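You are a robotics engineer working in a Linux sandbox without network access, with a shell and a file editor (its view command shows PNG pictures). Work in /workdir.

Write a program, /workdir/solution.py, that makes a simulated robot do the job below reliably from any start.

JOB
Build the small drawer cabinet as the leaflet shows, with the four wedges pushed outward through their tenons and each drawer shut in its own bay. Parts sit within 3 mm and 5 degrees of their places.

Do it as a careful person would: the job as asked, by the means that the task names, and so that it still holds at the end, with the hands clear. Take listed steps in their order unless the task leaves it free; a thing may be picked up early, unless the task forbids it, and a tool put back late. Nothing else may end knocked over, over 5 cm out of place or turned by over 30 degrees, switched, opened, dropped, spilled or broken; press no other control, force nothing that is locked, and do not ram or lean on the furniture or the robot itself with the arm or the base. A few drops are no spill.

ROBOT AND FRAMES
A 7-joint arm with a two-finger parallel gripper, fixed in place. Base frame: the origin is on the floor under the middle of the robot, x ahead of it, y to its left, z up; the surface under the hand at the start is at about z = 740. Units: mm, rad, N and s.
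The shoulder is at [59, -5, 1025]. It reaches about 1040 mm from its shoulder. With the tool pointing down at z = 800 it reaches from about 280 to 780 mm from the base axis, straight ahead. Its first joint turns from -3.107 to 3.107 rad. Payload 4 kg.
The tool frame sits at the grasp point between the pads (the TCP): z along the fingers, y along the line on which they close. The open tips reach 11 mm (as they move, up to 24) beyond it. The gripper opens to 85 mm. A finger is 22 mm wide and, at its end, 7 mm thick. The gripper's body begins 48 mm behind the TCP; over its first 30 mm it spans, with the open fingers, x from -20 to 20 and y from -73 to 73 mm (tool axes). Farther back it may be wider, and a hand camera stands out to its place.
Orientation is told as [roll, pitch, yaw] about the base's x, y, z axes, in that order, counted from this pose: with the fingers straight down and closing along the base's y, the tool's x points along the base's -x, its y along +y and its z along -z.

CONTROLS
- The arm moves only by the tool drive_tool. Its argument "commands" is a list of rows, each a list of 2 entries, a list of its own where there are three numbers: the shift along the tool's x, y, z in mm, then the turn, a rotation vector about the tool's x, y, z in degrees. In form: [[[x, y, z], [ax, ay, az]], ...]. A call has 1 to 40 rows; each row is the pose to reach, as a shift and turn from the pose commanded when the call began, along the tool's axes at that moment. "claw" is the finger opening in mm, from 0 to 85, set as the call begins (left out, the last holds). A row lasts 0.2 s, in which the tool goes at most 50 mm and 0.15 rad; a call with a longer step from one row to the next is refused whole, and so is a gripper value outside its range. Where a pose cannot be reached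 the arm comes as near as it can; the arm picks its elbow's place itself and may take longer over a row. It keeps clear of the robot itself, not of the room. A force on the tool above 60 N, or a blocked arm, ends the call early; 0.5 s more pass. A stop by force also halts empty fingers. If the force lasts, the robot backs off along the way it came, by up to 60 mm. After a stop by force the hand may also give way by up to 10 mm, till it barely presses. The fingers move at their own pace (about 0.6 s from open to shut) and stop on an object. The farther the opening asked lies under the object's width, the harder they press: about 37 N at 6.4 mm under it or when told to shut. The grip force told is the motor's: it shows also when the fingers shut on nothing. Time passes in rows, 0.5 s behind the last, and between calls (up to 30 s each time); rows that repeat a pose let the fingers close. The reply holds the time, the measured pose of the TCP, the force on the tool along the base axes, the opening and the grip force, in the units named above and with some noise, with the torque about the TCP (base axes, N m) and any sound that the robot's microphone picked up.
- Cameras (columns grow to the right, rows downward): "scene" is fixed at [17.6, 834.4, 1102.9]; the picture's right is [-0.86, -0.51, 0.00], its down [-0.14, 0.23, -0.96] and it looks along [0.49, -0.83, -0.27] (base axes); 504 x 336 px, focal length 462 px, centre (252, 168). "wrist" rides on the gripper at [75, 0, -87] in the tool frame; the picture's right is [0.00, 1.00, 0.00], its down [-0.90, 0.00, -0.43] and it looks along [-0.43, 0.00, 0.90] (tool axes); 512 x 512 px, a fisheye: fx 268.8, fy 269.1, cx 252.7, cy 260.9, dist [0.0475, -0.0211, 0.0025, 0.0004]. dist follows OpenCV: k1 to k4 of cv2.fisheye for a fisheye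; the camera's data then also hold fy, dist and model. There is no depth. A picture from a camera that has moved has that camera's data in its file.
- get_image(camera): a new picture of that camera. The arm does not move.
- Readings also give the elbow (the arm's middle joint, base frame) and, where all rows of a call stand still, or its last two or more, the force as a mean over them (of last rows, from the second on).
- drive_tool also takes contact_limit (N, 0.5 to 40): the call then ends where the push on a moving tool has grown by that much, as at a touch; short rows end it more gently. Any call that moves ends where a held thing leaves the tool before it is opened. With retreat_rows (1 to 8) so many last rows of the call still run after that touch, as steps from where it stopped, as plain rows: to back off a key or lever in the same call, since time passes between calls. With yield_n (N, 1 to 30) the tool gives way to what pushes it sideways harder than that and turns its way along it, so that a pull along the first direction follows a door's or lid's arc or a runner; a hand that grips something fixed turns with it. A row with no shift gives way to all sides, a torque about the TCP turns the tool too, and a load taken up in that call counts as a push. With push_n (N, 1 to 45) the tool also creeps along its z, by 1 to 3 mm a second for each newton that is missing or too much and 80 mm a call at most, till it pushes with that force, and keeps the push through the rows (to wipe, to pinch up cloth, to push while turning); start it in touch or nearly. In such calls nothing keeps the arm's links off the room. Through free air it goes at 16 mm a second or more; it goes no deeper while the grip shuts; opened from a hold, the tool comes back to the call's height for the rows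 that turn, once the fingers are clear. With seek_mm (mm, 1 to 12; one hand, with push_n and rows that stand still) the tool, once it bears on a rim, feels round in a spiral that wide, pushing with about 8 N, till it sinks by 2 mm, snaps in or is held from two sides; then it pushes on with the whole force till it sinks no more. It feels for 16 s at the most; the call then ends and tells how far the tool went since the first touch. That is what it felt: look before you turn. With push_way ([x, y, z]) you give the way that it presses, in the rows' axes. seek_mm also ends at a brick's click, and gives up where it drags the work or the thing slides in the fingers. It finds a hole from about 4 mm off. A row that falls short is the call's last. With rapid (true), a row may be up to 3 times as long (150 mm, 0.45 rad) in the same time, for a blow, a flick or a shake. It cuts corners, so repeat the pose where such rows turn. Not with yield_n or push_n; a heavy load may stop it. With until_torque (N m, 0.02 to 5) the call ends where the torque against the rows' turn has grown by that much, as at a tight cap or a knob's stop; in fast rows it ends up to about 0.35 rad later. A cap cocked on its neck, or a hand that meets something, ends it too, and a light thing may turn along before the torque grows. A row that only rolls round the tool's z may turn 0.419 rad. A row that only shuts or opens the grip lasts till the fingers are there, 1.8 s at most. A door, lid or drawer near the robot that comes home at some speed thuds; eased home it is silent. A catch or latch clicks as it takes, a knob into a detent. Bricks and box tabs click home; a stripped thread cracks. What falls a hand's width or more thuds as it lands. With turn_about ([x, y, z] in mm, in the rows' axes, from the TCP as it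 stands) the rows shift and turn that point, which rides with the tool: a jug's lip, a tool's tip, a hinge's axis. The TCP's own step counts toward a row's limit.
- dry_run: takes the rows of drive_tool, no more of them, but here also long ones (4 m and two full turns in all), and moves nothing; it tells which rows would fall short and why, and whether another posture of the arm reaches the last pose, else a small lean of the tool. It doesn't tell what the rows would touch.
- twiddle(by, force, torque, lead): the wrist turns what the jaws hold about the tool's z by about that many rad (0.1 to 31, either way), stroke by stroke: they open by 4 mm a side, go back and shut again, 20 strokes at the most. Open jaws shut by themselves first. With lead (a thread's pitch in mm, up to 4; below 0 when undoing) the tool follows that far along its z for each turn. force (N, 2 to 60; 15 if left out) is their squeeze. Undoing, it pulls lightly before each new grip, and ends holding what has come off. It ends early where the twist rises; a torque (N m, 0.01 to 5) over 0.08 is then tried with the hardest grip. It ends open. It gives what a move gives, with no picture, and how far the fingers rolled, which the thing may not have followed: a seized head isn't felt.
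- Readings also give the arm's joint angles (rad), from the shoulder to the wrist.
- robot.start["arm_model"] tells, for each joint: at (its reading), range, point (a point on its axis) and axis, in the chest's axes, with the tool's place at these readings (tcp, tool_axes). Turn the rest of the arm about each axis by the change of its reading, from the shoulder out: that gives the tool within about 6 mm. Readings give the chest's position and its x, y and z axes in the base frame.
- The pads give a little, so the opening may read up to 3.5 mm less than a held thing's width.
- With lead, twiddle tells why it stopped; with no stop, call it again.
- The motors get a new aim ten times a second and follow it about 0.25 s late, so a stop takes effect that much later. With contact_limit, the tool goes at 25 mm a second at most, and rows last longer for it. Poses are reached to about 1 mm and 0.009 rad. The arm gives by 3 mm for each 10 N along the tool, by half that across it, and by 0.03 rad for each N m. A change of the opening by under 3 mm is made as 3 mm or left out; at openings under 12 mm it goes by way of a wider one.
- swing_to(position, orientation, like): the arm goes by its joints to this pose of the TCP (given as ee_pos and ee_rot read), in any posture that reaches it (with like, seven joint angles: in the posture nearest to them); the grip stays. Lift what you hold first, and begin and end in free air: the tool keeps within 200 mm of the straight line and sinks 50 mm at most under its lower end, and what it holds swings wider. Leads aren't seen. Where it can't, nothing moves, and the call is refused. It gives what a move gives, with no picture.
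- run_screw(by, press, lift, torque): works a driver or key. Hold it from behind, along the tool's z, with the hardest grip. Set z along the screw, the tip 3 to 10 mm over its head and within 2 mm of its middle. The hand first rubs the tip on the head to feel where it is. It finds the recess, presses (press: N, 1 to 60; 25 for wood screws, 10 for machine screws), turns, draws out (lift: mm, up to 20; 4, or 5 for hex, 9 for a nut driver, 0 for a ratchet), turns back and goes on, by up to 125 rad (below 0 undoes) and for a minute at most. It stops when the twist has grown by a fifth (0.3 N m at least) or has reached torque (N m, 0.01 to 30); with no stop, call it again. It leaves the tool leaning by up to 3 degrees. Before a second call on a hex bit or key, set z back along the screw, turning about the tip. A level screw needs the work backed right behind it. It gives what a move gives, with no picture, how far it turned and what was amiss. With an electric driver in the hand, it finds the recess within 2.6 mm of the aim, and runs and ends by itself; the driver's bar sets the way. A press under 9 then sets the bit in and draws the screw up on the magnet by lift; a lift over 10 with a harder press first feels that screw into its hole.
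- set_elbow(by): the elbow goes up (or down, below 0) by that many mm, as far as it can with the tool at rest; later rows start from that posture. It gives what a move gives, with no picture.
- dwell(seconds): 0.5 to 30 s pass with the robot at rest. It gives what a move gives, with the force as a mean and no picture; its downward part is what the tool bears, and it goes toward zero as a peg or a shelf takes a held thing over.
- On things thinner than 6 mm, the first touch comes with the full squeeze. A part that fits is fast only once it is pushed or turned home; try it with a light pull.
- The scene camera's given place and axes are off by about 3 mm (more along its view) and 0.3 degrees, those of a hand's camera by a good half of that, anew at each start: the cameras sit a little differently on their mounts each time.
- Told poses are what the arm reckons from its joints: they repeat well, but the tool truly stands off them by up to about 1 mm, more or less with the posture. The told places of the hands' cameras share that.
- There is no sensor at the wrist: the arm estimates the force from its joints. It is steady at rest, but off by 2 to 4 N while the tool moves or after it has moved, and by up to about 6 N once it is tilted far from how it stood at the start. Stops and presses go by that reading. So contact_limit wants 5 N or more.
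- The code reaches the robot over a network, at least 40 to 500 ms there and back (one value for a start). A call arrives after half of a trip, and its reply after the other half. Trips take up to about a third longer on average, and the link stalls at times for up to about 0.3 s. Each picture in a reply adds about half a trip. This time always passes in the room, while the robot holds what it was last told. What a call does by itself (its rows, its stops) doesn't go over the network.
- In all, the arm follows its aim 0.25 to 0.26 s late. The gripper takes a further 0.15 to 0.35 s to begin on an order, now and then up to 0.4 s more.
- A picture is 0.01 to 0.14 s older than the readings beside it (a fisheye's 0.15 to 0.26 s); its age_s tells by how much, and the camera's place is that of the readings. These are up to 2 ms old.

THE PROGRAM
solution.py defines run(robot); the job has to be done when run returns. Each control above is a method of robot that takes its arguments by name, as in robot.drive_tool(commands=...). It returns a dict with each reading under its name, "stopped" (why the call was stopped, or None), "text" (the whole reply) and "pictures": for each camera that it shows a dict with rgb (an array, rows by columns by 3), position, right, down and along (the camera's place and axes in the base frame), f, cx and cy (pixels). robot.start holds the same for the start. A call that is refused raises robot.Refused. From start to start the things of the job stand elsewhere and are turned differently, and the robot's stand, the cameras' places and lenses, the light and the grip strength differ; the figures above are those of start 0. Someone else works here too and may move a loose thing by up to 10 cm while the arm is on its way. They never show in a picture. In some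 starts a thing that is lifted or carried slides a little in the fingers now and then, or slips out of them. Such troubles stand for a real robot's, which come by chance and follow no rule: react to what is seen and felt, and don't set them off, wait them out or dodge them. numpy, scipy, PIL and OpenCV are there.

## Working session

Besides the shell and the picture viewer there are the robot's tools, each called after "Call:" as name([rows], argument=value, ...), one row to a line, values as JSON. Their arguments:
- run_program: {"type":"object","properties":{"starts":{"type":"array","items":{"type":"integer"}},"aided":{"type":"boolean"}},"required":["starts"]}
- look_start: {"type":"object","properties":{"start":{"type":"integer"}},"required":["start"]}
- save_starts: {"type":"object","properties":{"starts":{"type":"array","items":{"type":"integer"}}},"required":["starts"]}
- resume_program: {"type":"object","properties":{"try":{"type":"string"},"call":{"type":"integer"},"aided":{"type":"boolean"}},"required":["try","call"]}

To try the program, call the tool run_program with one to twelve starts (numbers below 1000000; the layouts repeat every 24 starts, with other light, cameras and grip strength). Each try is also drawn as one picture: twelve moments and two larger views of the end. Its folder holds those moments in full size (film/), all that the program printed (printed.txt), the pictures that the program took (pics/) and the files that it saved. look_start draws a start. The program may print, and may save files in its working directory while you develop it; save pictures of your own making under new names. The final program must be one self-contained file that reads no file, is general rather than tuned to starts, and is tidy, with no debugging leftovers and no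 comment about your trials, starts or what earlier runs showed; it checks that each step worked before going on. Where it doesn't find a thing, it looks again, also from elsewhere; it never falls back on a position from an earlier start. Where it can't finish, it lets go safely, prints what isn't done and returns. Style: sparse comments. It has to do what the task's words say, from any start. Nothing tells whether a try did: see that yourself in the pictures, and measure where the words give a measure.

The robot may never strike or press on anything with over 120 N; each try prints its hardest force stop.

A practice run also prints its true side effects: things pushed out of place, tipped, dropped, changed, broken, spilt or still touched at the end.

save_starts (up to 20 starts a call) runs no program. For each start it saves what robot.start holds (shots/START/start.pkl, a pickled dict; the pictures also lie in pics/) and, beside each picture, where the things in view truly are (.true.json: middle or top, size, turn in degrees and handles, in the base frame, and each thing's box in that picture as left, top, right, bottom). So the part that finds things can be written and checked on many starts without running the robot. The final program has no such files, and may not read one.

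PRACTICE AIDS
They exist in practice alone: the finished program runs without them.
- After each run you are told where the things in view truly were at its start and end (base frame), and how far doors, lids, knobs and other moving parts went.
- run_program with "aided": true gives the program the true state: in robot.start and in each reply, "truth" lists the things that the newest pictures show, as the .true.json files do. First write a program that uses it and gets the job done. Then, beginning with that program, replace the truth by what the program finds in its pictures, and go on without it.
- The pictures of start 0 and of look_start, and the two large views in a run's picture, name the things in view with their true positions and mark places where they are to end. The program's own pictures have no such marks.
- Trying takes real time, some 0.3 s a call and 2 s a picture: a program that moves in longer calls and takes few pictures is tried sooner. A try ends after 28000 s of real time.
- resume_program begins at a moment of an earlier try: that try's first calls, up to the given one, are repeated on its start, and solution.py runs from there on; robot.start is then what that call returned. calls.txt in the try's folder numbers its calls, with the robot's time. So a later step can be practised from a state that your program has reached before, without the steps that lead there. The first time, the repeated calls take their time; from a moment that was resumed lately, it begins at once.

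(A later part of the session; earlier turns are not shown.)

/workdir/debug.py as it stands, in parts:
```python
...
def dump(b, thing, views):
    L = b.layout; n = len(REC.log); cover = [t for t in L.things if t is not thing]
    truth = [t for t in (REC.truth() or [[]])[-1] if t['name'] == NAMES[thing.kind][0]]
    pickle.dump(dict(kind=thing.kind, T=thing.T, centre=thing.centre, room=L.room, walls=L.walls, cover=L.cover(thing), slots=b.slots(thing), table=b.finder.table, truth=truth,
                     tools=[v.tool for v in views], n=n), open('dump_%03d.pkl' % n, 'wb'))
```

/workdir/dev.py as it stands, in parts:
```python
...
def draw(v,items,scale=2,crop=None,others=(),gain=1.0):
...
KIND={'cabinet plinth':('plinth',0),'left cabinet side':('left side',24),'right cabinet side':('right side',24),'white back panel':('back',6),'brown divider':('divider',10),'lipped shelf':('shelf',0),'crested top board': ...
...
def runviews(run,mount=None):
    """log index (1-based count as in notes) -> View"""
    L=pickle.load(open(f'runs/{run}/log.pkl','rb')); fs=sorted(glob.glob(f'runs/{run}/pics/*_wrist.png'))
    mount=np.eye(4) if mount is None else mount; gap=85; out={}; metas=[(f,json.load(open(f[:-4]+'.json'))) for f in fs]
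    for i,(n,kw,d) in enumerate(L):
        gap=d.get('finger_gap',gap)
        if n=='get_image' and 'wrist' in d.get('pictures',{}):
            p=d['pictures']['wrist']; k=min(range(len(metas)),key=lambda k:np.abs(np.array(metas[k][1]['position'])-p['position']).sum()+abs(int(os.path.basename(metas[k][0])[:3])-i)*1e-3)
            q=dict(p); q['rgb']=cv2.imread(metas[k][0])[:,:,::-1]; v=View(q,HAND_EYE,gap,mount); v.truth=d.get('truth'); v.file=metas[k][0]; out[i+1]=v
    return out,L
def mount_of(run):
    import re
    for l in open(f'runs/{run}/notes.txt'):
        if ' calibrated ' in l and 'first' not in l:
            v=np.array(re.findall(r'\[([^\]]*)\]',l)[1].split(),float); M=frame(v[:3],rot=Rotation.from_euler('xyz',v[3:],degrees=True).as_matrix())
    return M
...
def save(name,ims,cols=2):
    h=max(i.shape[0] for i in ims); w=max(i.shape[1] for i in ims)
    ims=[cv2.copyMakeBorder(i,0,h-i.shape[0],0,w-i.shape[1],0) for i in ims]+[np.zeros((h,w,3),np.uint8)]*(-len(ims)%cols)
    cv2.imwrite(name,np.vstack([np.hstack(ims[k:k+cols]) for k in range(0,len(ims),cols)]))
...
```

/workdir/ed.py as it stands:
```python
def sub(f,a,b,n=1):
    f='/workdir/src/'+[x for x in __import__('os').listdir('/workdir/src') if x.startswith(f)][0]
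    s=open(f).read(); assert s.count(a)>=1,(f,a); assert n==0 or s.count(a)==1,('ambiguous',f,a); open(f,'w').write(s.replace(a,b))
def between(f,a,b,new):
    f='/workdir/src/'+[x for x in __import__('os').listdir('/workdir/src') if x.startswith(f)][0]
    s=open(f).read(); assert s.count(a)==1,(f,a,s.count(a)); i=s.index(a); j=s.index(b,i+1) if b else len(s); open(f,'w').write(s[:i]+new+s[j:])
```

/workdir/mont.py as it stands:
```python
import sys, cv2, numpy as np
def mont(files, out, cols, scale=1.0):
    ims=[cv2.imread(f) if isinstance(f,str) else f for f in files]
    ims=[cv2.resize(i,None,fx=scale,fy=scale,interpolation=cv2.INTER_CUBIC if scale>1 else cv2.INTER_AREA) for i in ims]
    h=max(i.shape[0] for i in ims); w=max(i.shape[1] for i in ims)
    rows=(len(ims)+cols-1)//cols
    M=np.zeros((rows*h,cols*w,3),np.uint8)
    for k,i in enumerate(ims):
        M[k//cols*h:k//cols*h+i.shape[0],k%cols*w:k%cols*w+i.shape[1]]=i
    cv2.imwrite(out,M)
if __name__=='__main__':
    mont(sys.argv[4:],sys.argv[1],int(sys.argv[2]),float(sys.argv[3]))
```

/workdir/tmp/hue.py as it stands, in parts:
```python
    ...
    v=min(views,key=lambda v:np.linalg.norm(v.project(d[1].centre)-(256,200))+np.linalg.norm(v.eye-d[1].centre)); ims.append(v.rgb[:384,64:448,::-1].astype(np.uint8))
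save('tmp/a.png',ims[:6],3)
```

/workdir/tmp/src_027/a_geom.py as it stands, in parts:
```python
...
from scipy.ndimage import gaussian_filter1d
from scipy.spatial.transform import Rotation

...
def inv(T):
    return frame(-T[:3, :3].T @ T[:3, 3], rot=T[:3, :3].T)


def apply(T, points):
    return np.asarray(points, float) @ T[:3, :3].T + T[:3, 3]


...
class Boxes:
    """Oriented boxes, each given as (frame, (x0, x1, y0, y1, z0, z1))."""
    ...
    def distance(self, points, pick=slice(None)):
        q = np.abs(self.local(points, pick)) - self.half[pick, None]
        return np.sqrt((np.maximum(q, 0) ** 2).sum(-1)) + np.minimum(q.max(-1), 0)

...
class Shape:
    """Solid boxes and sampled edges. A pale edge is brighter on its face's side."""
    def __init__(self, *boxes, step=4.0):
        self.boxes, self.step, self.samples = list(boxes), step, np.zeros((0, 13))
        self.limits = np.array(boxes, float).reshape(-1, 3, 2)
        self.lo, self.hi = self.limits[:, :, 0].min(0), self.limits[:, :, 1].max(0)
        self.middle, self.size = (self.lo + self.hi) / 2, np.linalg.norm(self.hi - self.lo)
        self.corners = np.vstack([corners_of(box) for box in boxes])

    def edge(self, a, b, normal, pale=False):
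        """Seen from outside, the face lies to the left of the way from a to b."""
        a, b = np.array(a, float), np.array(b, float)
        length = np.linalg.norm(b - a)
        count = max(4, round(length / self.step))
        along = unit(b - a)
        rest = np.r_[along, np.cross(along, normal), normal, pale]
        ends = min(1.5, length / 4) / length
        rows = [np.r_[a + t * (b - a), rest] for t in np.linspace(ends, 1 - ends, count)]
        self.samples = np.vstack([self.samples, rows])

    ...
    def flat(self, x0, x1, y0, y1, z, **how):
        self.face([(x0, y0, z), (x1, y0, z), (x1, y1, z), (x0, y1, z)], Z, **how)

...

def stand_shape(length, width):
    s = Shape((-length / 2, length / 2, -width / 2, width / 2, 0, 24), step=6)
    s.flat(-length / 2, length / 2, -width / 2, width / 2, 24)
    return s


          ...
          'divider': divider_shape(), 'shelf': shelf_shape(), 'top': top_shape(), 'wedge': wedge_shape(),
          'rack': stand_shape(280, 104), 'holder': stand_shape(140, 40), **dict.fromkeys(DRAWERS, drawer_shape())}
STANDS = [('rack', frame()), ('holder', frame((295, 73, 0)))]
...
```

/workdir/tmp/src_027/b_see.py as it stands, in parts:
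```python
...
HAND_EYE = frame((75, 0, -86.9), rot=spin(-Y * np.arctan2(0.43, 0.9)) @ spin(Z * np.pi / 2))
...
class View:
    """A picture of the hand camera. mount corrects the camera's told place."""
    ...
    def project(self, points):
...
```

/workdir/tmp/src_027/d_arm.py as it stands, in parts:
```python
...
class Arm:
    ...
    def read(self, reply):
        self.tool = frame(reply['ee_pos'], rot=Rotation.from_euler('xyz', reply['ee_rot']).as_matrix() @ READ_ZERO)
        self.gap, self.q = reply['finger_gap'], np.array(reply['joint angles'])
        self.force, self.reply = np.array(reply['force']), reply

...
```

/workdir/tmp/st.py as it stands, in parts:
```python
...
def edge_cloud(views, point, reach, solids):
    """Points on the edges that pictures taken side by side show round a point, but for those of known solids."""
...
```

Call:
run_program(starts=[36,37])

```text
start 36: the program ran to its end; ended at 1120 s after 521 calls; force stops 0; side effects: none; picture: runs/028_start36/film.png
truly, at the start (base frame, mm): cabinet plinth middle [488.0, 223.0, 752.0], turned -42.0 degrees; left cabinet side middle [242.0, 570.0, 850.0], turned -45.0 degrees; right cabinet side middle [277.0, 535.0, 850.0], turned -45.0 degrees; white back panel middle [585.0, 330.0, 822.0], turned -45.0 degrees; brown divider middle [314.0, 498.0, 775.0], turned -45.0 degrees; brown divider middle [345.0, 467.0, 775.0], turned -45.0 degrees; brown divider middle [376.0, 436.0, 775.0], turned -45.0 degrees; brown divider middle [407.0, 404.0, 775.0], turned -45.0 degrees; lipped shelf middle [635.0, -46.0, 751.0], turned -52.0 degrees; lipped shelf middle [732.0, 29.0, 751.0], turned -42.0 degrees; crested top board middle [775.0, 167.0, 769.0],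 turned -48.0 degrees; dark wedge middle [574.0, 590.0, 748.0], turned 169.0 degrees; dark wedge middle [424.0, 148.0, 748.0], turned -59.0 degrees; dark wedge middle [511.0, 56.0, 748.0], turned -140.0 degrees; dark wedge middle [646.0, 412.0, 748.0], turned -13.0 degrees; blue drawer middle [286.0, 713.0, 760.0], turned 147.0 degrees
truly, at the end (base frame, mm): cabinet plinth middle [488.0, 223.0, 752.0], turned -15.0 degrees; left cabinet side middle [387.0, 251.0, 850.0], turned -15.0 degrees; right cabinet side middle [590.0, 196.0, 850.0], turned -15.0 degrees; lipped shelf middle [486.0, 219.0, 818.0], turned -15.0 degrees; lipped shelf middle [487.0, 219.0, 873.0], turned -15.0 degrees; crested top board middle [489.0, 224.0, 945.0], turned -15.0 degrees; dark wedge middle [386.0, 231.0, 936.0], turned 165.0 degrees; dark wedge middle [591.0, 217.0, 936.0], turned -15.0 degrees; dark wedge middle [394.0, 270.0, 936.0], turned 165.0 degrees; dark wedge middle [582.0, 178.0, 936.0], turned -15.0 degrees; blue drawer middle [418.0, 230.0, 784.0], turned -15.0 degrees; red drawer middle [485.0, 212.0, 784.0], turned -15.0 degrees; yellow drawer middle [552.0, 194.0, 784.0], turned -15.0 degrees

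start 37: the program ran to its end; ended at 1429 s after 589 calls; force stops 0; side effects: none; picture: runs/028_start37/film.png
truly, at the start (base frame, mm): cabinet plinth middle [518.0, 311.0, 752.0], turned -51.0 degrees; left cabinet side middle [242.0, 641.0, 850.0], turned -45.0 degrees; right cabinet side middle [277.0, 605.0, 850.0], turned -45.0 degrees; white back panel middle [585.0, 401.0, 822.0], turned -45.0 degrees; brown divider middle [314.0, 569.0, 775.0], turned -45.0 degrees; brown divider middle [345.0, 537.0, 775.0], turned -45.0 degrees; brown divider middle [376.0, 506.0, 775.0], turned -45.0 degrees; brown divider middle [407.0, 475.0, 775.0], turned -45.0 degrees; lipped shelf middle [634.0, 45.0, 751.0], turned -43.0 degrees; lipped shelf middle [701.0, 123.0, 751.0], turned -45.0 degrees; crested top board middle [802.0, 186.0, 769.0], turned -47.0 degrees; dark wedge middle [339.0, 340.0, 748.0], turned -95.0 degrees; dark wedge middle [287.0, 373.0, 748.0], turned 104.0 degrees; dark wedge middle [425.0, 243.0, 748.0], turned 143.0 degrees; dark wedge middle [473.0, 180.0, 748.0], turned 160.0 degrees; blue drawer middle [251.0, 452.0, 760.0], turned 135.0 degrees
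truly, at the end (base frame, mm): cabinet plinth middle [519.0, 313.0, 752.0], turned -25.0 degrees; left cabinet side middle [423.0, 358.0, 850.0], turned -25.0 degrees; right cabinet side middle [614.0, 269.0, 850.0], turned -25.0 degrees; brown divider middle [518.0, 311.0, 891.0], turned -25.0 degrees; brown divider middle [518.0, 312.0, 836.0], turned -25.0 degrees; lipped shelf middle [517.0, 308.0, 872.0], turned -25.0 degrees; lipped shelf middle [516.0, 308.0, 817.0], turned -25.0 degrees; crested top board middle [519.0, 314.0, 945.0], turned -25.0 degrees; dark wedge middle [434.0, 374.0, 936.0], turned 155.0 degrees; dark wedge middle [603.0, 252.0, 936.0], turned -25.0 degrees; dark wedge middle [418.0, 338.0, 936.0], turned 155.0 degrees; dark wedge middle [619.0, 288.0, 936.0], turned -25.0 degrees; blue drawer middle [451.0, 332.0, 784.0], turned -25.0 degrees; red drawer middle [514.0, 302.0, 784.0], turned -25.0 degrees; yellow drawer middle [577.0, 273.0, 784.0], turned -25.0 degrees
```

```bash
cd /workdir && ls runs/028_start36 runs/028_start37 && cat runs/028_start3*/printed.txt && ls runs/027_*/dump_* | wc -l && ls runs/027_*/dump_*
```

```text
runs/028_start36:
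calls.txt
film
film.png
pics
printed.txt
solution.py

runs/028_start37:
calls.txt
film
film.png
pics
printed.txt
solution.py
87
runs/027_start0/dump_064.pkl
runs/027_start0/dump_077.pkl
runs/027_start0/dump_129.pkl
runs/027_start0/dump_141.pkl
runs/027_start0/dump_194.pkl
runs/027_start0/dump_206.pkl
runs/027_start0/dump_222.pkl
runs/027_start0/dump_240.pkl
runs/027_start0/dump_264.pkl
runs/027_start1/dump_047.pkl
runs/027_start1/dump_059.pkl
runs/027_start1/dump_184.pkl
runs/027_start1/dump_217.pkl
runs/027_start1/dump_244.pkl
runs/027_start1/dump_268.pkl
runs/027_start1/dump_281.pkl
runs/027_start1/dump_308.pkl
runs/027_start1/dump_361.pkl
runs/027_start2/dump_146.pkl
runs/027_start2/dump_158.pkl
runs/027_start3/dump_163.pkl
runs/027_start3/dump_178.pkl
runs/027_start4/dump_041.pkl
runs/027_start4/dump_053.pkl
runs/027_start4/dump_101.pkl
runs/027_start4/dump_113.pkl
runs/027_start4/dump_181.pkl
runs/027_start4/dump_193.pkl
runs/027_start4/dump_246.pkl
runs/027_start4/dump_258.pkl
runs/027_start4/dump_275.pkl
runs/027_start4/dump_305.pkl
runs/027_start4/dump_317.pkl
runs/027_start4/dump_334.pkl
runs/027_start5/dump_124.pkl
runs/027_start5/dump_136.pkl
runs/027_start5/dump_169.pkl
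runs/027_start5/dump_181.pkl
runs/027_start5/dump_217.pkl
runs/027_start5/dump_229.pkl
runs/027_start5/dump_290.pkl
runs/027_start5/dump_302.pkl
runs/027_start5/dump_317.pkl
runs/027_start5/dump_329.pkl
runs/027_start5/dump_365.pkl
runs/027_start5/dump_377.pkl
runs/027_start5/dump_395.pkl
runs/027_start5/dump_547.pkl
runs/027_start5/dump_559.pkl
runs/027_start6/dump_112.pkl
runs/027_start6/dump_124.pkl
runs/027_start6/dump_141.pkl
runs/027_start6/dump_283.pkl
runs/027_start6/dump_295.pkl
runs/027_start6/dump_374.pkl
runs/027_start6/dump_386.pkl
runs/027_start7/dump_131.pkl
runs/027_start7/dump_143.pkl
runs/027_start7/dump_160.pkl
runs/027_start7/dump_191.pkl
runs/027_start7/dump_203.pkl
runs/027_start7/dump_269.pkl
runs/027_start7/dump_281.pkl
runs/027_start7/dump_350.pkl
runs/027_start7/dump_362.pkl
runs/027_start7/dump_432.pkl
runs/027_start7/dump_464.pkl
runs/027_start8/dump_197.pkl
runs/027_start8/dump_209.pkl
runs/027_start8/dump_235.pkl
runs/027_start8/dump_247.pkl
runs/027_start8/dump_327.pkl
runs/027_start8/dump_339.pkl
runs/027_start8/dump_356.pkl
runs/027_start8/dump_502.pkl
runs/027_start8/dump_514.pkl
runs/027_start8/dump_600.pkl
runs/027_start8/dump_612.pkl
runs/027_start8/dump_652.pkl
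runs/027_start8/dump_665.pkl
runs/027_start8/dump_696.pkl
runs/027_start8/dump_709.pkl
runs/027_start8/dump_728.pkl
runs/027_start8/dump_760.pkl
runs/027_start8/dump_786.pkl
runs/027_start9/dump_168.pkl
runs/027_start9/dump_180.pkl
```

View /workdir/runs/028_start36/film.png

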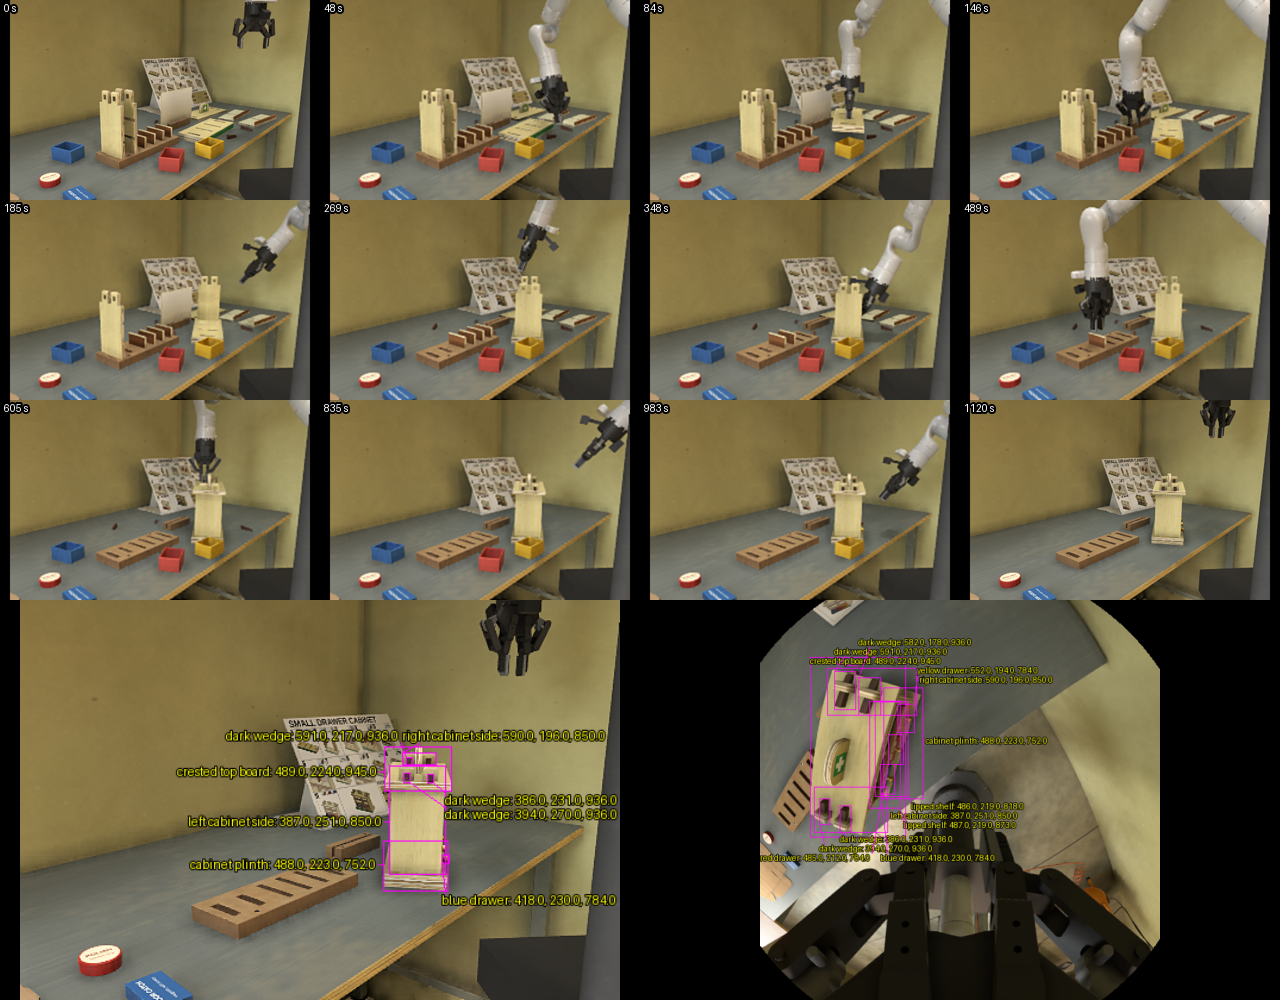

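```bash
cd /workdir && cat > tmp/mkds.py <<'E'
from dev import *
out=[]
for run in sorted(set(f.split('/')[1] for f in glob.glob('runs/%s_*/dump_*'%sys.argv[1]))):
    M=mount_of(run); V,L=runviews(run,M)
    for f in sorted(glob.glob(f'runs/{run}/dump_*')):
        d=pickle.load(open(f,'rb')); ks=[k for k in V if k<=d['n']][-len(d['tools']):]
        d['pics']=[(V[k].file,L[k-1][2]['pictures']['wrist'],V[k].gap) for k in ks]; d['mount']=M; d['name']=run+'/'+f[-7:-4]
        name=[n for n,(k,_) in KIND.items() if k==d['kind']][0]
        ts=[t for k in ks for t in (V[k].truth or []) if t['name']==name]
        known=Boxes(d['cover']); ts=[t for t in ts if known.distance(np.array([t['centre']],float)).min()>-2.5 ]
        ts=[t for i,t in enumerate(ts) if all(np.linalg.norm(np.subtract(t['centre'],u['centre']))>3 for u in ts[:i])]
        d['true']=ts
        dist=np.linalg.norm(V[ks[0]].eye-d['centre'])
        print(len(out),d['name'],d['kind'],len(ks),round(dist),[(t['centre'],t['yaw'],t['tilt'],round(np.linalg.norm((t['centre']-d['centre'])[:2]))) for t in ts])
        out.append(d)
pickle.dump(out,open('tmp/ds_%s.pkl'%sys.argv[1],'wb'))
E
./r tmp/mkds.py 027 | sed 's/\.0//g; s/027_start//' 
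```

```text
(no output)
```

```bash
cd /workdir && cat r && ls -la tmp/mkds.py tmp/ds_* ; ./r tmp/mkds.py 027 2>&1 | sed 's/\.0//g; s/027_start//' | tail -95
```

```text
#!/bin/bash
PYTHONPATH=/workdir:$PYTHONPATH exec python3 "$@"
-rw-r--r-- 1 agent agent 1112 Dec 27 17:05 tmp/mkds.pyls: cannot access 'tmp/ds_*': No such file or directory
```

```bash
cd /workdir && cat tmp/mkds.py | head -5; ./r tmp/mkds.py 027 > tmp/o.txt 2>&1; echo rc $?; cat tmp/o.txt | head; ls tmp/ds_*; ls tmp/*.py | tr '\n' ' '
```

```text
from dev import *
out=[]
for run in sorted(set(f.split('/')[1] for f in glob.glob('runs/%s_*/dump_*'%sys.argv[1]))):
    M=mount_of(run); V,L=runviews(run,M)
    for f in sorted(glob.glob(f'runs/{run}/dump_*')):
rc 137
tmp/cal.py tmp/cr.py tmp/cs.py tmp/cs2.py tmp/cs3.py tmp/det.py tmp/e1.py tmp/e2.py tmp/e3.py tmp/e4.py tmp/e5.py tmp/ends.py tmp/feas.py tmp/fu.py tmp/g.py tmp/g2.py tmp/gr.py tmp/he.py tmp/held.py tmp/hue.py tmp/ikm.py tmp/k.py tmp/kn.py tmp/lay.py tmp/lf.py tmp/m1.py tmp/mkds.py tmp/pads.py tmp/sh.py tmp/slip.py tmp/st.py tmp/strips.py tmp/survey_run.py tmp/sv.py tmp/t.py tmp/t1.py tmp/t14.py tmp/t2.py tmp/v.py tmp/wd.py tmp/z.py bash:  9783 Killed                     ./r tmp/mkds.py 027 > tmp/o.txt 2>&1
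ls: cannot access 'tmp/ds_*': No such file or directory
```

```bash
cd /workdir && free -m | head -2; cat /sys/fs/cgroup/memory.max 2>/dev/null; cat >> dev.py <<'E'
def runpics(run):
    """log index -> (file, picture data, gap, truth), without loading pictures"""
    L=pickle.load(open(f'runs/{run}/log.pkl','rb')); fs=sorted(glob.glob(f'runs/{run}/pics/*_wrist.png'))
    pos=np.array([json.load(open(f[:-4]+'.json'))['position'] for f in fs]); num=np.array([int(os.path.basename(f).split('_')[0]) for f in fs]); gap=85; out={}
    for i,(n,kw,d) in enumerate(L):
        gap=d.get('finger_gap',gap)
        if n=='get_image' and 'wrist' in d.get('pictures',{}):
            p=d['pictures']['wrist']; k=(np.abs(pos-p['position']).sum(1)+abs(num-i)*1e-3).argmin(); out[i+1]=(fs[k],p,gap,d.get('truth'))
    return out,L
def mkview(pic,mount):
    q=dict(pic[1]); q['rgb']=cv2.imread(pic[0])[:,:,::-1]; v=View(q,HAND_EYE,pic[2],mount); v.file=pic[0]; v.truth=pic[3] if len(pic)>3 else None; return v
E
cat > tmp/mkds.py <<'E'
from dev import *
out=[]
for run in sorted(set(f.split('/')[1] for f in glob.glob('runs/%s_*/dump_*'%sys.argv[1]))):
    M=mount_of(run); V,L=runpics(run)
    for f in sorted(glob.glob(f'runs/{run}/dump_*')):
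        d=pickle.load(open(f,'rb')); ks=[k for k in V if k<=d['n']][-len(d['tools']):]
        d['pics']=[V[k][:3] for k in ks]; d['mount']=M; d['name']=run+'/'+f[-7:-4]
        name=[n for n,(k,_) in KIND.items() if k==d['kind']][0]
        ts=[t for k in ks for t in (V[k][3] or []) if t['name']==name]
        known=Boxes(d['cover']); ts=[t for t in ts if known.distance(np.array([t['centre']],float)).min()>-2.5 ]
        ts=[t for i,t in enumerate(ts) if all(np.linalg.norm(np.subtract(t['centre'],u['centre']))>3 for u in ts[:i])]
        d['true']=ts
        dist=np.linalg.norm(np.array(V[ks[0]][1]['position'])-d['centre'])
        print(len(out),d['name'],d['kind'],len(ks),round(dist),[(t['centre'],t['yaw'],t['tilt'],round(np.linalg.norm((t['centre']-d['centre'])[:2]))) for t in ts])
        out.append(d)
pickle.dump(out,open('tmp/ds_%s.pkl'%sys.argv[1],'wb'))
E
./r tmp/mkds.py 027 2>&1 | sed 's/\.0//g; s/027_start//; s/, /,/g'
```

```text
               total        used        free      shared  buff/cache   available
Mem:            3984         252        3830          13          51        3731
0 0/064 wedge 5 261 [([444,-181,757],51,0,9)]
1 0/077 wedge 5 170 [([444,-181,757],51,0,213)]
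2 0/129 wedge 5 261 [([444,-181,757],51,0,36)]
3 0/141 wedge 5 170 [([444,-181,757],51,0,1)]
4 0/194 wedge 5 262 [([427,-445,748],-61,0,3)]
5 0/206 wedge 5 171 [([427,-445,748],-61,0,1)]
6 0/222 wedge 5 171 [([427,-445,748],-61,0,103)]
7 0/240 wedge 5 171 [([427,-445,748],-61,0,91)]
8 0/264 wedge 5 170 [([427,-445,748],-61,0,511)]
9 1/047 wedge 5 261 [([448,83,748],-60,0,2)]
10 1/059 wedge 5 171 [([448,83,748],-60,0,0)]
11 1/184 divider 5 261 [([700,508,765],-57,0,323)]
12 1/217 divider 5 170 [([700,508,765],-57,0,332)]
13 1/244 divider 5 171 [([700,508,765],-57,0,373)]
14 1/268 divider 5 261 [([700,508,765],-57,0,352)]
15 1/281 divider 5 170 [([700,508,765],-57,0,334)]
16 1/308 divider 5 262 [([700,508,765],-57,0,322)]
17 1/361 divider 5 172 [([700,508,765],-57,0,2)]
18 2/146 divider 5 340 [([496,282,785],-24,8,2)]
19 2/158 divider 5 170 [([496,282,785],-24,8,223)]
20 3/163 divider 5 262 [([620,23,765],45,0,2)]
21 3/178 divider 5 222 [([620,23,765],45,0,181)]
22 4/041 plinth 5 261 [([613,230,752],128,0,1)]
23 4/053 plinth 5 276 [([613,230,752],128,0,1)]
24 4/101 wedge 5 261 [([533,161,748],-62,0,212),([602,360,748],165,0,1)]
25 4/113 wedge 5 170 [([533,161,748],-62,0,209),([602,360,748],165,0,1)]
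26 4/181 wedge 5 262 [([602,113,748],165,0,1)]
27 4/193 wedge 5 171 [([602,113,748],165,0,1)]
28 4/246 wedge 5 261 [([566,114,745],-174,90,1),([602,81,748],160,0,48)]
29 4/258 wedge 5 170 [([566,114,745],-174,90,100),([602,81,748],160,0,53)]
30 4/275 wedge 5 170 [([566,114,745],-174,90,0),([602,81,748],160,0,48)]
31 4/305 wedge 5 261 [([583,130,745],-15,90,2)]
32 4/317 wedge 5 170 [([583,130,745],-15,90,94)]
33 4/334 wedge 5 171 [([583,130,745],-15,90,4)]
34 5/124 wedge 5 261 [([475,213,745],22,90,180)]
35 5/136 wedge 5 171 [([475,213,745],22,90,3)]
36 5/169 wedge 5 261 [([566,111,745],166,90,1)]
37 5/181 wedge 5 170 [([566,111,745],166,90,3)]
38 5/217 wedge 5 262 [([583,95,748],-135,0,1)]
39 5/229 wedge 5 171 [([583,95,748],-135,0,1)]
40 5/290 divider 5 261 [([482,410,782],-45,13,6)]
41 5/302 divider 5 171 [([482,410,782],-45,13,209)]
42 5/317 wedge 5 261 [([602,114,748],165,0,2)]
43 5/329 wedge 5 171 [([602,114,748],165,0,2)]
44 5/365 divider 5 261 [([482,410,782],-45,13,20)]
45 5/377 divider 5 171 [([482,410,782],-45,13,4)]
46 5/395 divider 5 222 [([480,412,782],-45,16,7)]
47 5/547 divider 5 261 [([380,493,782],-46,13,6)]
48 5/559 divider 5 171 [([380,493,782],-46,13,1)]
49 6/112 divider 5 261 [([444,441,775],-45,0,2)]
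50 6/124 divider 5 170 [([444,441,775],-45,0,209)]
51 6/141 divider 5 171 [([444,441,775],-45,0,0)]
52 6/283 top 5 261 [([888,127,769],134,0,2)]
53 6/295 top 5 280 [([888,127,769],134,0,0)]
54 6/374 wedge 5 261 [([444,216,745],144,90,11)]
55 6/386 wedge 5 170 [([444,216,745],144,90,105)]
56 7/131 left side 5 261 [([184,673,762],45,87,131)]
57 7/143 left side 5 221 [([184,673,762],45,87,367)]
58 7/160 left side 5 221 [([184,673,762],45,87,2)]
59 7/191 left side 5 262 [([440,519,746],109,90,1)]
60 7/203 left side 5 221 [([440,519,746],109,90,1)]
61 7/269 back 5 261 [([404,443,822],-45,2,8)]
62 7/281 back 5 258 [([404,443,822],-45,2,4)]
63 7/350 back 5 262 [([402,446,822],-45,2,3)]
64 7/362 back 5 257 [([402,446,822],-45,2,4)]
65 7/432 back 5 261 [([376,586,771],-25,83,142)]
66 7/464 back 5 335 [([376,586,771],-25,83,341)]
67 8/197 divider 5 261 [([435,442,789],-42,0,2)]
68 8/209 divider 5 171 [([435,442,789],-42,0,60)]
69 8/235 divider 5 261 [([433,436,789],-46,0,23)]
70 8/247 divider 5 170 [([433,436,789],-46,0,1)]
71 8/327 divider 5 261 [([612,54,765],135,0,8)]
72 8/339 divider 5 171 [([612,54,765],135,0,233)]
73 8/356 divider 5 170 [([612,54,765],135,0,100)]
74 8/502 wedge 5 261 [([599,85,748],147,0,8)]
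75 8/514 wedge 5 170 [([599,85,748],147,0,1)]
76 8/600 red drawer 5 261 []
77 8/612 red drawer 5 171 []
78 8/652 red drawer 5 261 []
79 8/665 red drawer 5 171 []
80 8/696 red drawer 5 261 []
81 8/709 red drawer 5 170 []
82 8/728 red drawer 5 261 []
83 8/760 red drawer 5 290 []
84 8/786 red drawer 5 290 []
85 9/168 divider 5 262 [([375,505,775],-45,0,2),([513,280,781],-5,0,265)]
86 9/180 divider 5 170 [([375,505,775],-45,0,48),([513,280,781],-5,0,219)]
```

```bash
cd /workdir && cat > tmp/h.py <<'E'
from dev import *
from scipy.spatial import cKDTree
exec(open('tmp/st.py').read(),globals())
DS=pickle.load(open('tmp/ds_027.pkl','rb'))
def load(i):
    d=DS[i]; return d,[mkview(p,d['mount']) for p in d['pics']]
def show(d,views,cloud,reach,items=()):
    v=views[0]; im=draw(v,list(items),2,gain=1.3,others=d['cover'])
    for p,uv in zip(cloud,v.project(cloud)):
        c=cv2.applyColorMap(np.uint8([[np.clip((p[2]-738)*4,0,255)]]),cv2.COLORMAP_JET)[0,0]
        im[min(1023,int(uv[1]*2+1)):int(uv[1]*2+3),int(uv[0]*2+1):int(uv[0]*2+3)]=c
    c=np.clip(v.project(d['centre'])*2,reach,1024-reach).astype(int)
    im=cv2.resize(im[c[1]-reach:c[1]+reach,c[0]-reach:c[0]+reach],(480,480)); return im
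E
cat > tmp/t.py <<'E'
from tmp.h import *
ims=[]
for i in map(int,sys.argv[1:]):
    d,views=load(i); t=time.time()
    cloud=edge_cloud(views,d['centre'],200,Boxes(d['walls']+d['cover'])); print(i,len(cloud),round(time.time()-t,1))
    im=show(d,views,cloud,260); cv2.putText(im,'%d %s'%(i,d['kind']),(4,14),0,0.5,(255,255,255)); ims.append(im)
save('tmp/a.png',ims,3)
E
./r tmp/t.py 0 4 18 20 34 40
```

```text
0 166 2.4
4 87 1.6
18 589 2.9
20 353 2.2
34 33 2.9
40 373 3.5
```

View /workdir/tmp/a.png

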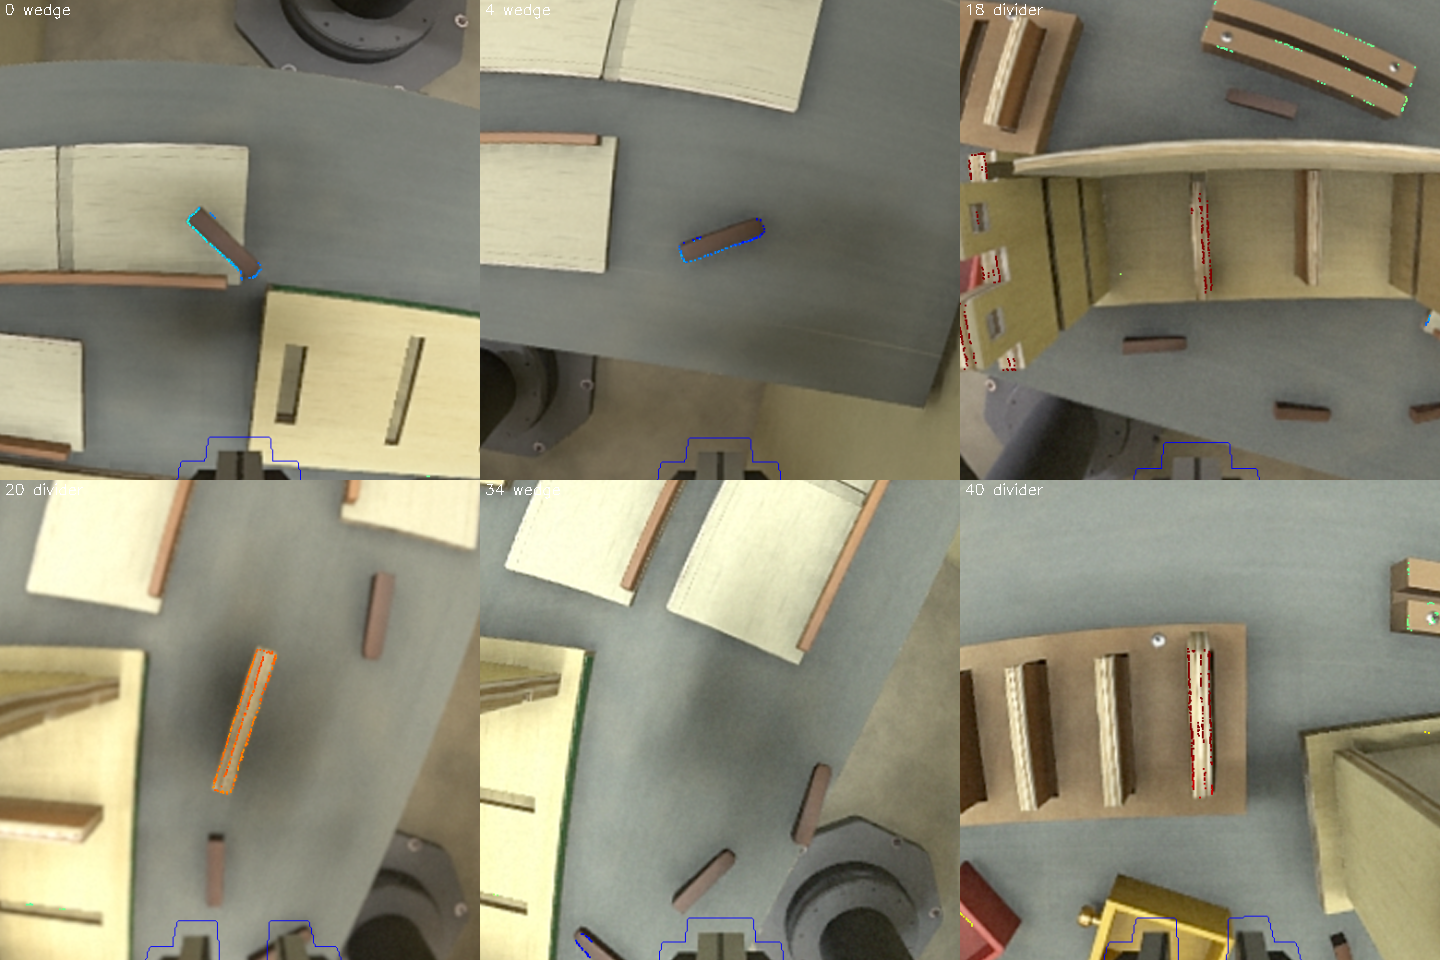

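```bash
cd /workdir && cat > tmp/t.py <<'E'
from tmp.h import *
from scipy.sparse.csgraph import connected_components
def clusters(c,r=7):
    n,l=connected_components(cKDTree(c).sparse_distance_matrix(cKDTree(c),r)); return sorted([c[l==k] for k in range(n)],key=len,reverse=True)
for i in map(int,sys.argv[1:]):
    d,views=load(i); S=Boxes(d['walls']+d['cover'])
    cloud=edge_cloud(views,d['centre'],200,S); print(i,d['kind'],[apply(inv(d['room']),t['centre']).round() for t in d['true']])
    for c in clusters(cloud)[:7]:
        if len(c)<12: break
        p=apply(inv(d['room']),c); print('   ',len(c),p.min(0).round(),p.max(0).round(),np.percentile(p[:,2],[25,50,75]).round(1),np.median(S.distance(c).min(0)).round(1))
E
./r tmp/t.py 18 40 11 67 76 52; ./r ev.py runs/01[5-9]_* runs/02[0-4]_* 2>/dev/null | grep -i out | cut -c1-170 | head -20
```

```text
18 divider [array([267., -73.,  45.])]
    152 [166. -85. 203.] [184. -60. 213.] [210.2 210.8 211.4] 7.0
    123 [254. -99.  65.] [280. -45.  77.] [65.8 67.3 70.7] 42.0
    107 [ 182. -121.  207.] [197. -99. 212.] [209.3 210.5 210.9] 6.7
    37 [165. -60. 173.] [174. -49. 176.] [174.  174.7 175.2] 5.9
    34 [180. -98. 172.] [189. -88. 177.] [175.2 175.9 176.2] 4.0
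    20 [302.  91.  28.] [331.  92.  31.] [28.3 28.4 28.7] 4.4
    18 [ 197. -135.  174.] [ 203. -129.  177.] [175.  176.3 176.7] 5.8
40 divider [array([115.,   7.,  42.])]
    269 [111. -33.  56.] [120.  37.  75.] [62.2 66.4 69.6] 36.7
    19 [ -43. -113.   35.] [-30. -94.  36.] [35.2 35.9 36. ] 3.9
    15 [236.  58.  28.] [242.  69.  30.] [28.4 28.7 29.6] 4.7
11 divider [array([149., 329.,  25.])]
    37 [-148.   16.   14.] [-144.   51.   18.] [15.5 16.1 16.8] 6.0
    27 [282.  51.  27.] [317.  52.  31.] [27.9 28.8 29.1] 4.9
67 divider [array([60., -4., 49.])]
    346 [ 54. -40.  68.] [66. 32. 76.] [71.1 71.9 72.9] 47.9
    25 [240.  59.  28.] [254.  70.  31.] [28.2 28.5 29.5] 4.5
76 red drawer []
    488 [-119. -185.   33.] [-32. -90.  42.] [36.2 37.6 39.6] 37.6
    40 [ -57. -100.   21.] [-45. -89.  31.] [23.7 25.7 27.3] 25.7
    17 [-276.  -80.    9.] [-272.  -68.   19.] [11.6 16.1 16.5] 4.9
52 top [array([653.,  95.,  29.])]
    662 [525.  38.   4.] [781. 154.  14.] [ 6.5  8.4 10.2] 8.4
    395 [620.  88.  36.] [686. 104.  58.] [47.4 50.  52. ] 50.0
    190 [631. 214.   8.] [643. 254.  81.] [25.2 38.9 54.7] 5.8
    128 [470. 232.  12.] [480. 264.  72.] [29.  39.7 54.7] 7.4
    100 [786. 206.  31.] [799. 234.  80.] [48.4 56.9 67.4] 5.3
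    99 [801. 191.   6.] [808. 236.  79.] [24.6 43.9 61.1] 6.2
    90 [541. 103.   4.] [555. 131.  13.] [ 7.6  9.7 10.7] 9.7
   OUT brown divider call 134 carry 7 z 1029
   OUT lipped shelf call 165 carry 8 z 835
   OUT dark wedge call 28 carry 1 z 926
   OUT dark wedge call 47 carry 2 z 815
   OUT lipped shelf call 172 carry 8 z 839
   OUT brown divider call 111 carry 5 z 1011
```

```bash
cd /workdir && ./r - <<'E'
from ed import *
sub('a',"self.boxes, self.step, self.samples = list(boxes), step, np.zeros((0, 13))","self.boxes, self.step, self.samples, self.lines = list(boxes), step, np.zeros((0, 13)), set()")
sub('a',"""        a, b = np.array(a, float), np.array(b, float)
        length""","""        self.lines |= {(tuple(a), tuple(b)), (tuple(b), tuple(a))}
        a, b = np.array(a, float), np.array(b, float)
        length""")
sub('a',"""def stand_shape(length, width):
    s = Shape((-length / 2, length / 2, -width / 2, width / 2, 0, 24), step=6)
    s.flat(-length / 2, length / 2, -width / 2, width / 2, 24)""","""def stand_shape(length, width, height):
    s = Shape((-length / 2, length / 2, -width / 2, width / 2, 0, height), step=6)
    s.flat(-length / 2, length / 2, -width / 2, width / 2, height)""")
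sub('a',"'rack': stand_shape(280, 104), 'holder': stand_shape(140, 40), **dict","'rack': stand_shape(280, 104, 24), 'holder': stand_shape(140, 40, 28), **dict")
sub('a',"from scipy.spatial.transform","from scipy.spatial import cKDTree\nfrom scipy.spatial.transform")
E
cat > tmp/cc.py <<'E'
from tmp.h import *
k=int(sys.argv[1]); out={}
for i in range(k,len(DS),2):
    d,views=load(i); d['cover']=[(T,(*b[:5],28) if tuple(b)==(-70,70,-20,20,0,24) else b) for T,b in d['cover']]
    out[i]=edge_cloud(views,d['centre'],240,Boxes(d['walls']+d['cover']))
pickle.dump(out,open('tmp/cc%d.pkl'%k,'wb'))
E
export OMP_NUM_THREADS=1 OPENBLAS_NUM_THREADS=1; (./r tmp/cc.py 0 & ./r tmp/cc.py 1; wait); ls -la tmp/cc?.pkl
```

```text
-rw-r--r-- 1 agent agent 587206 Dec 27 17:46 tmp/cc0.pkl
-rw-r--r-- 1 agent agent 455851 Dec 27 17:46 tmp/cc1.pkl
```

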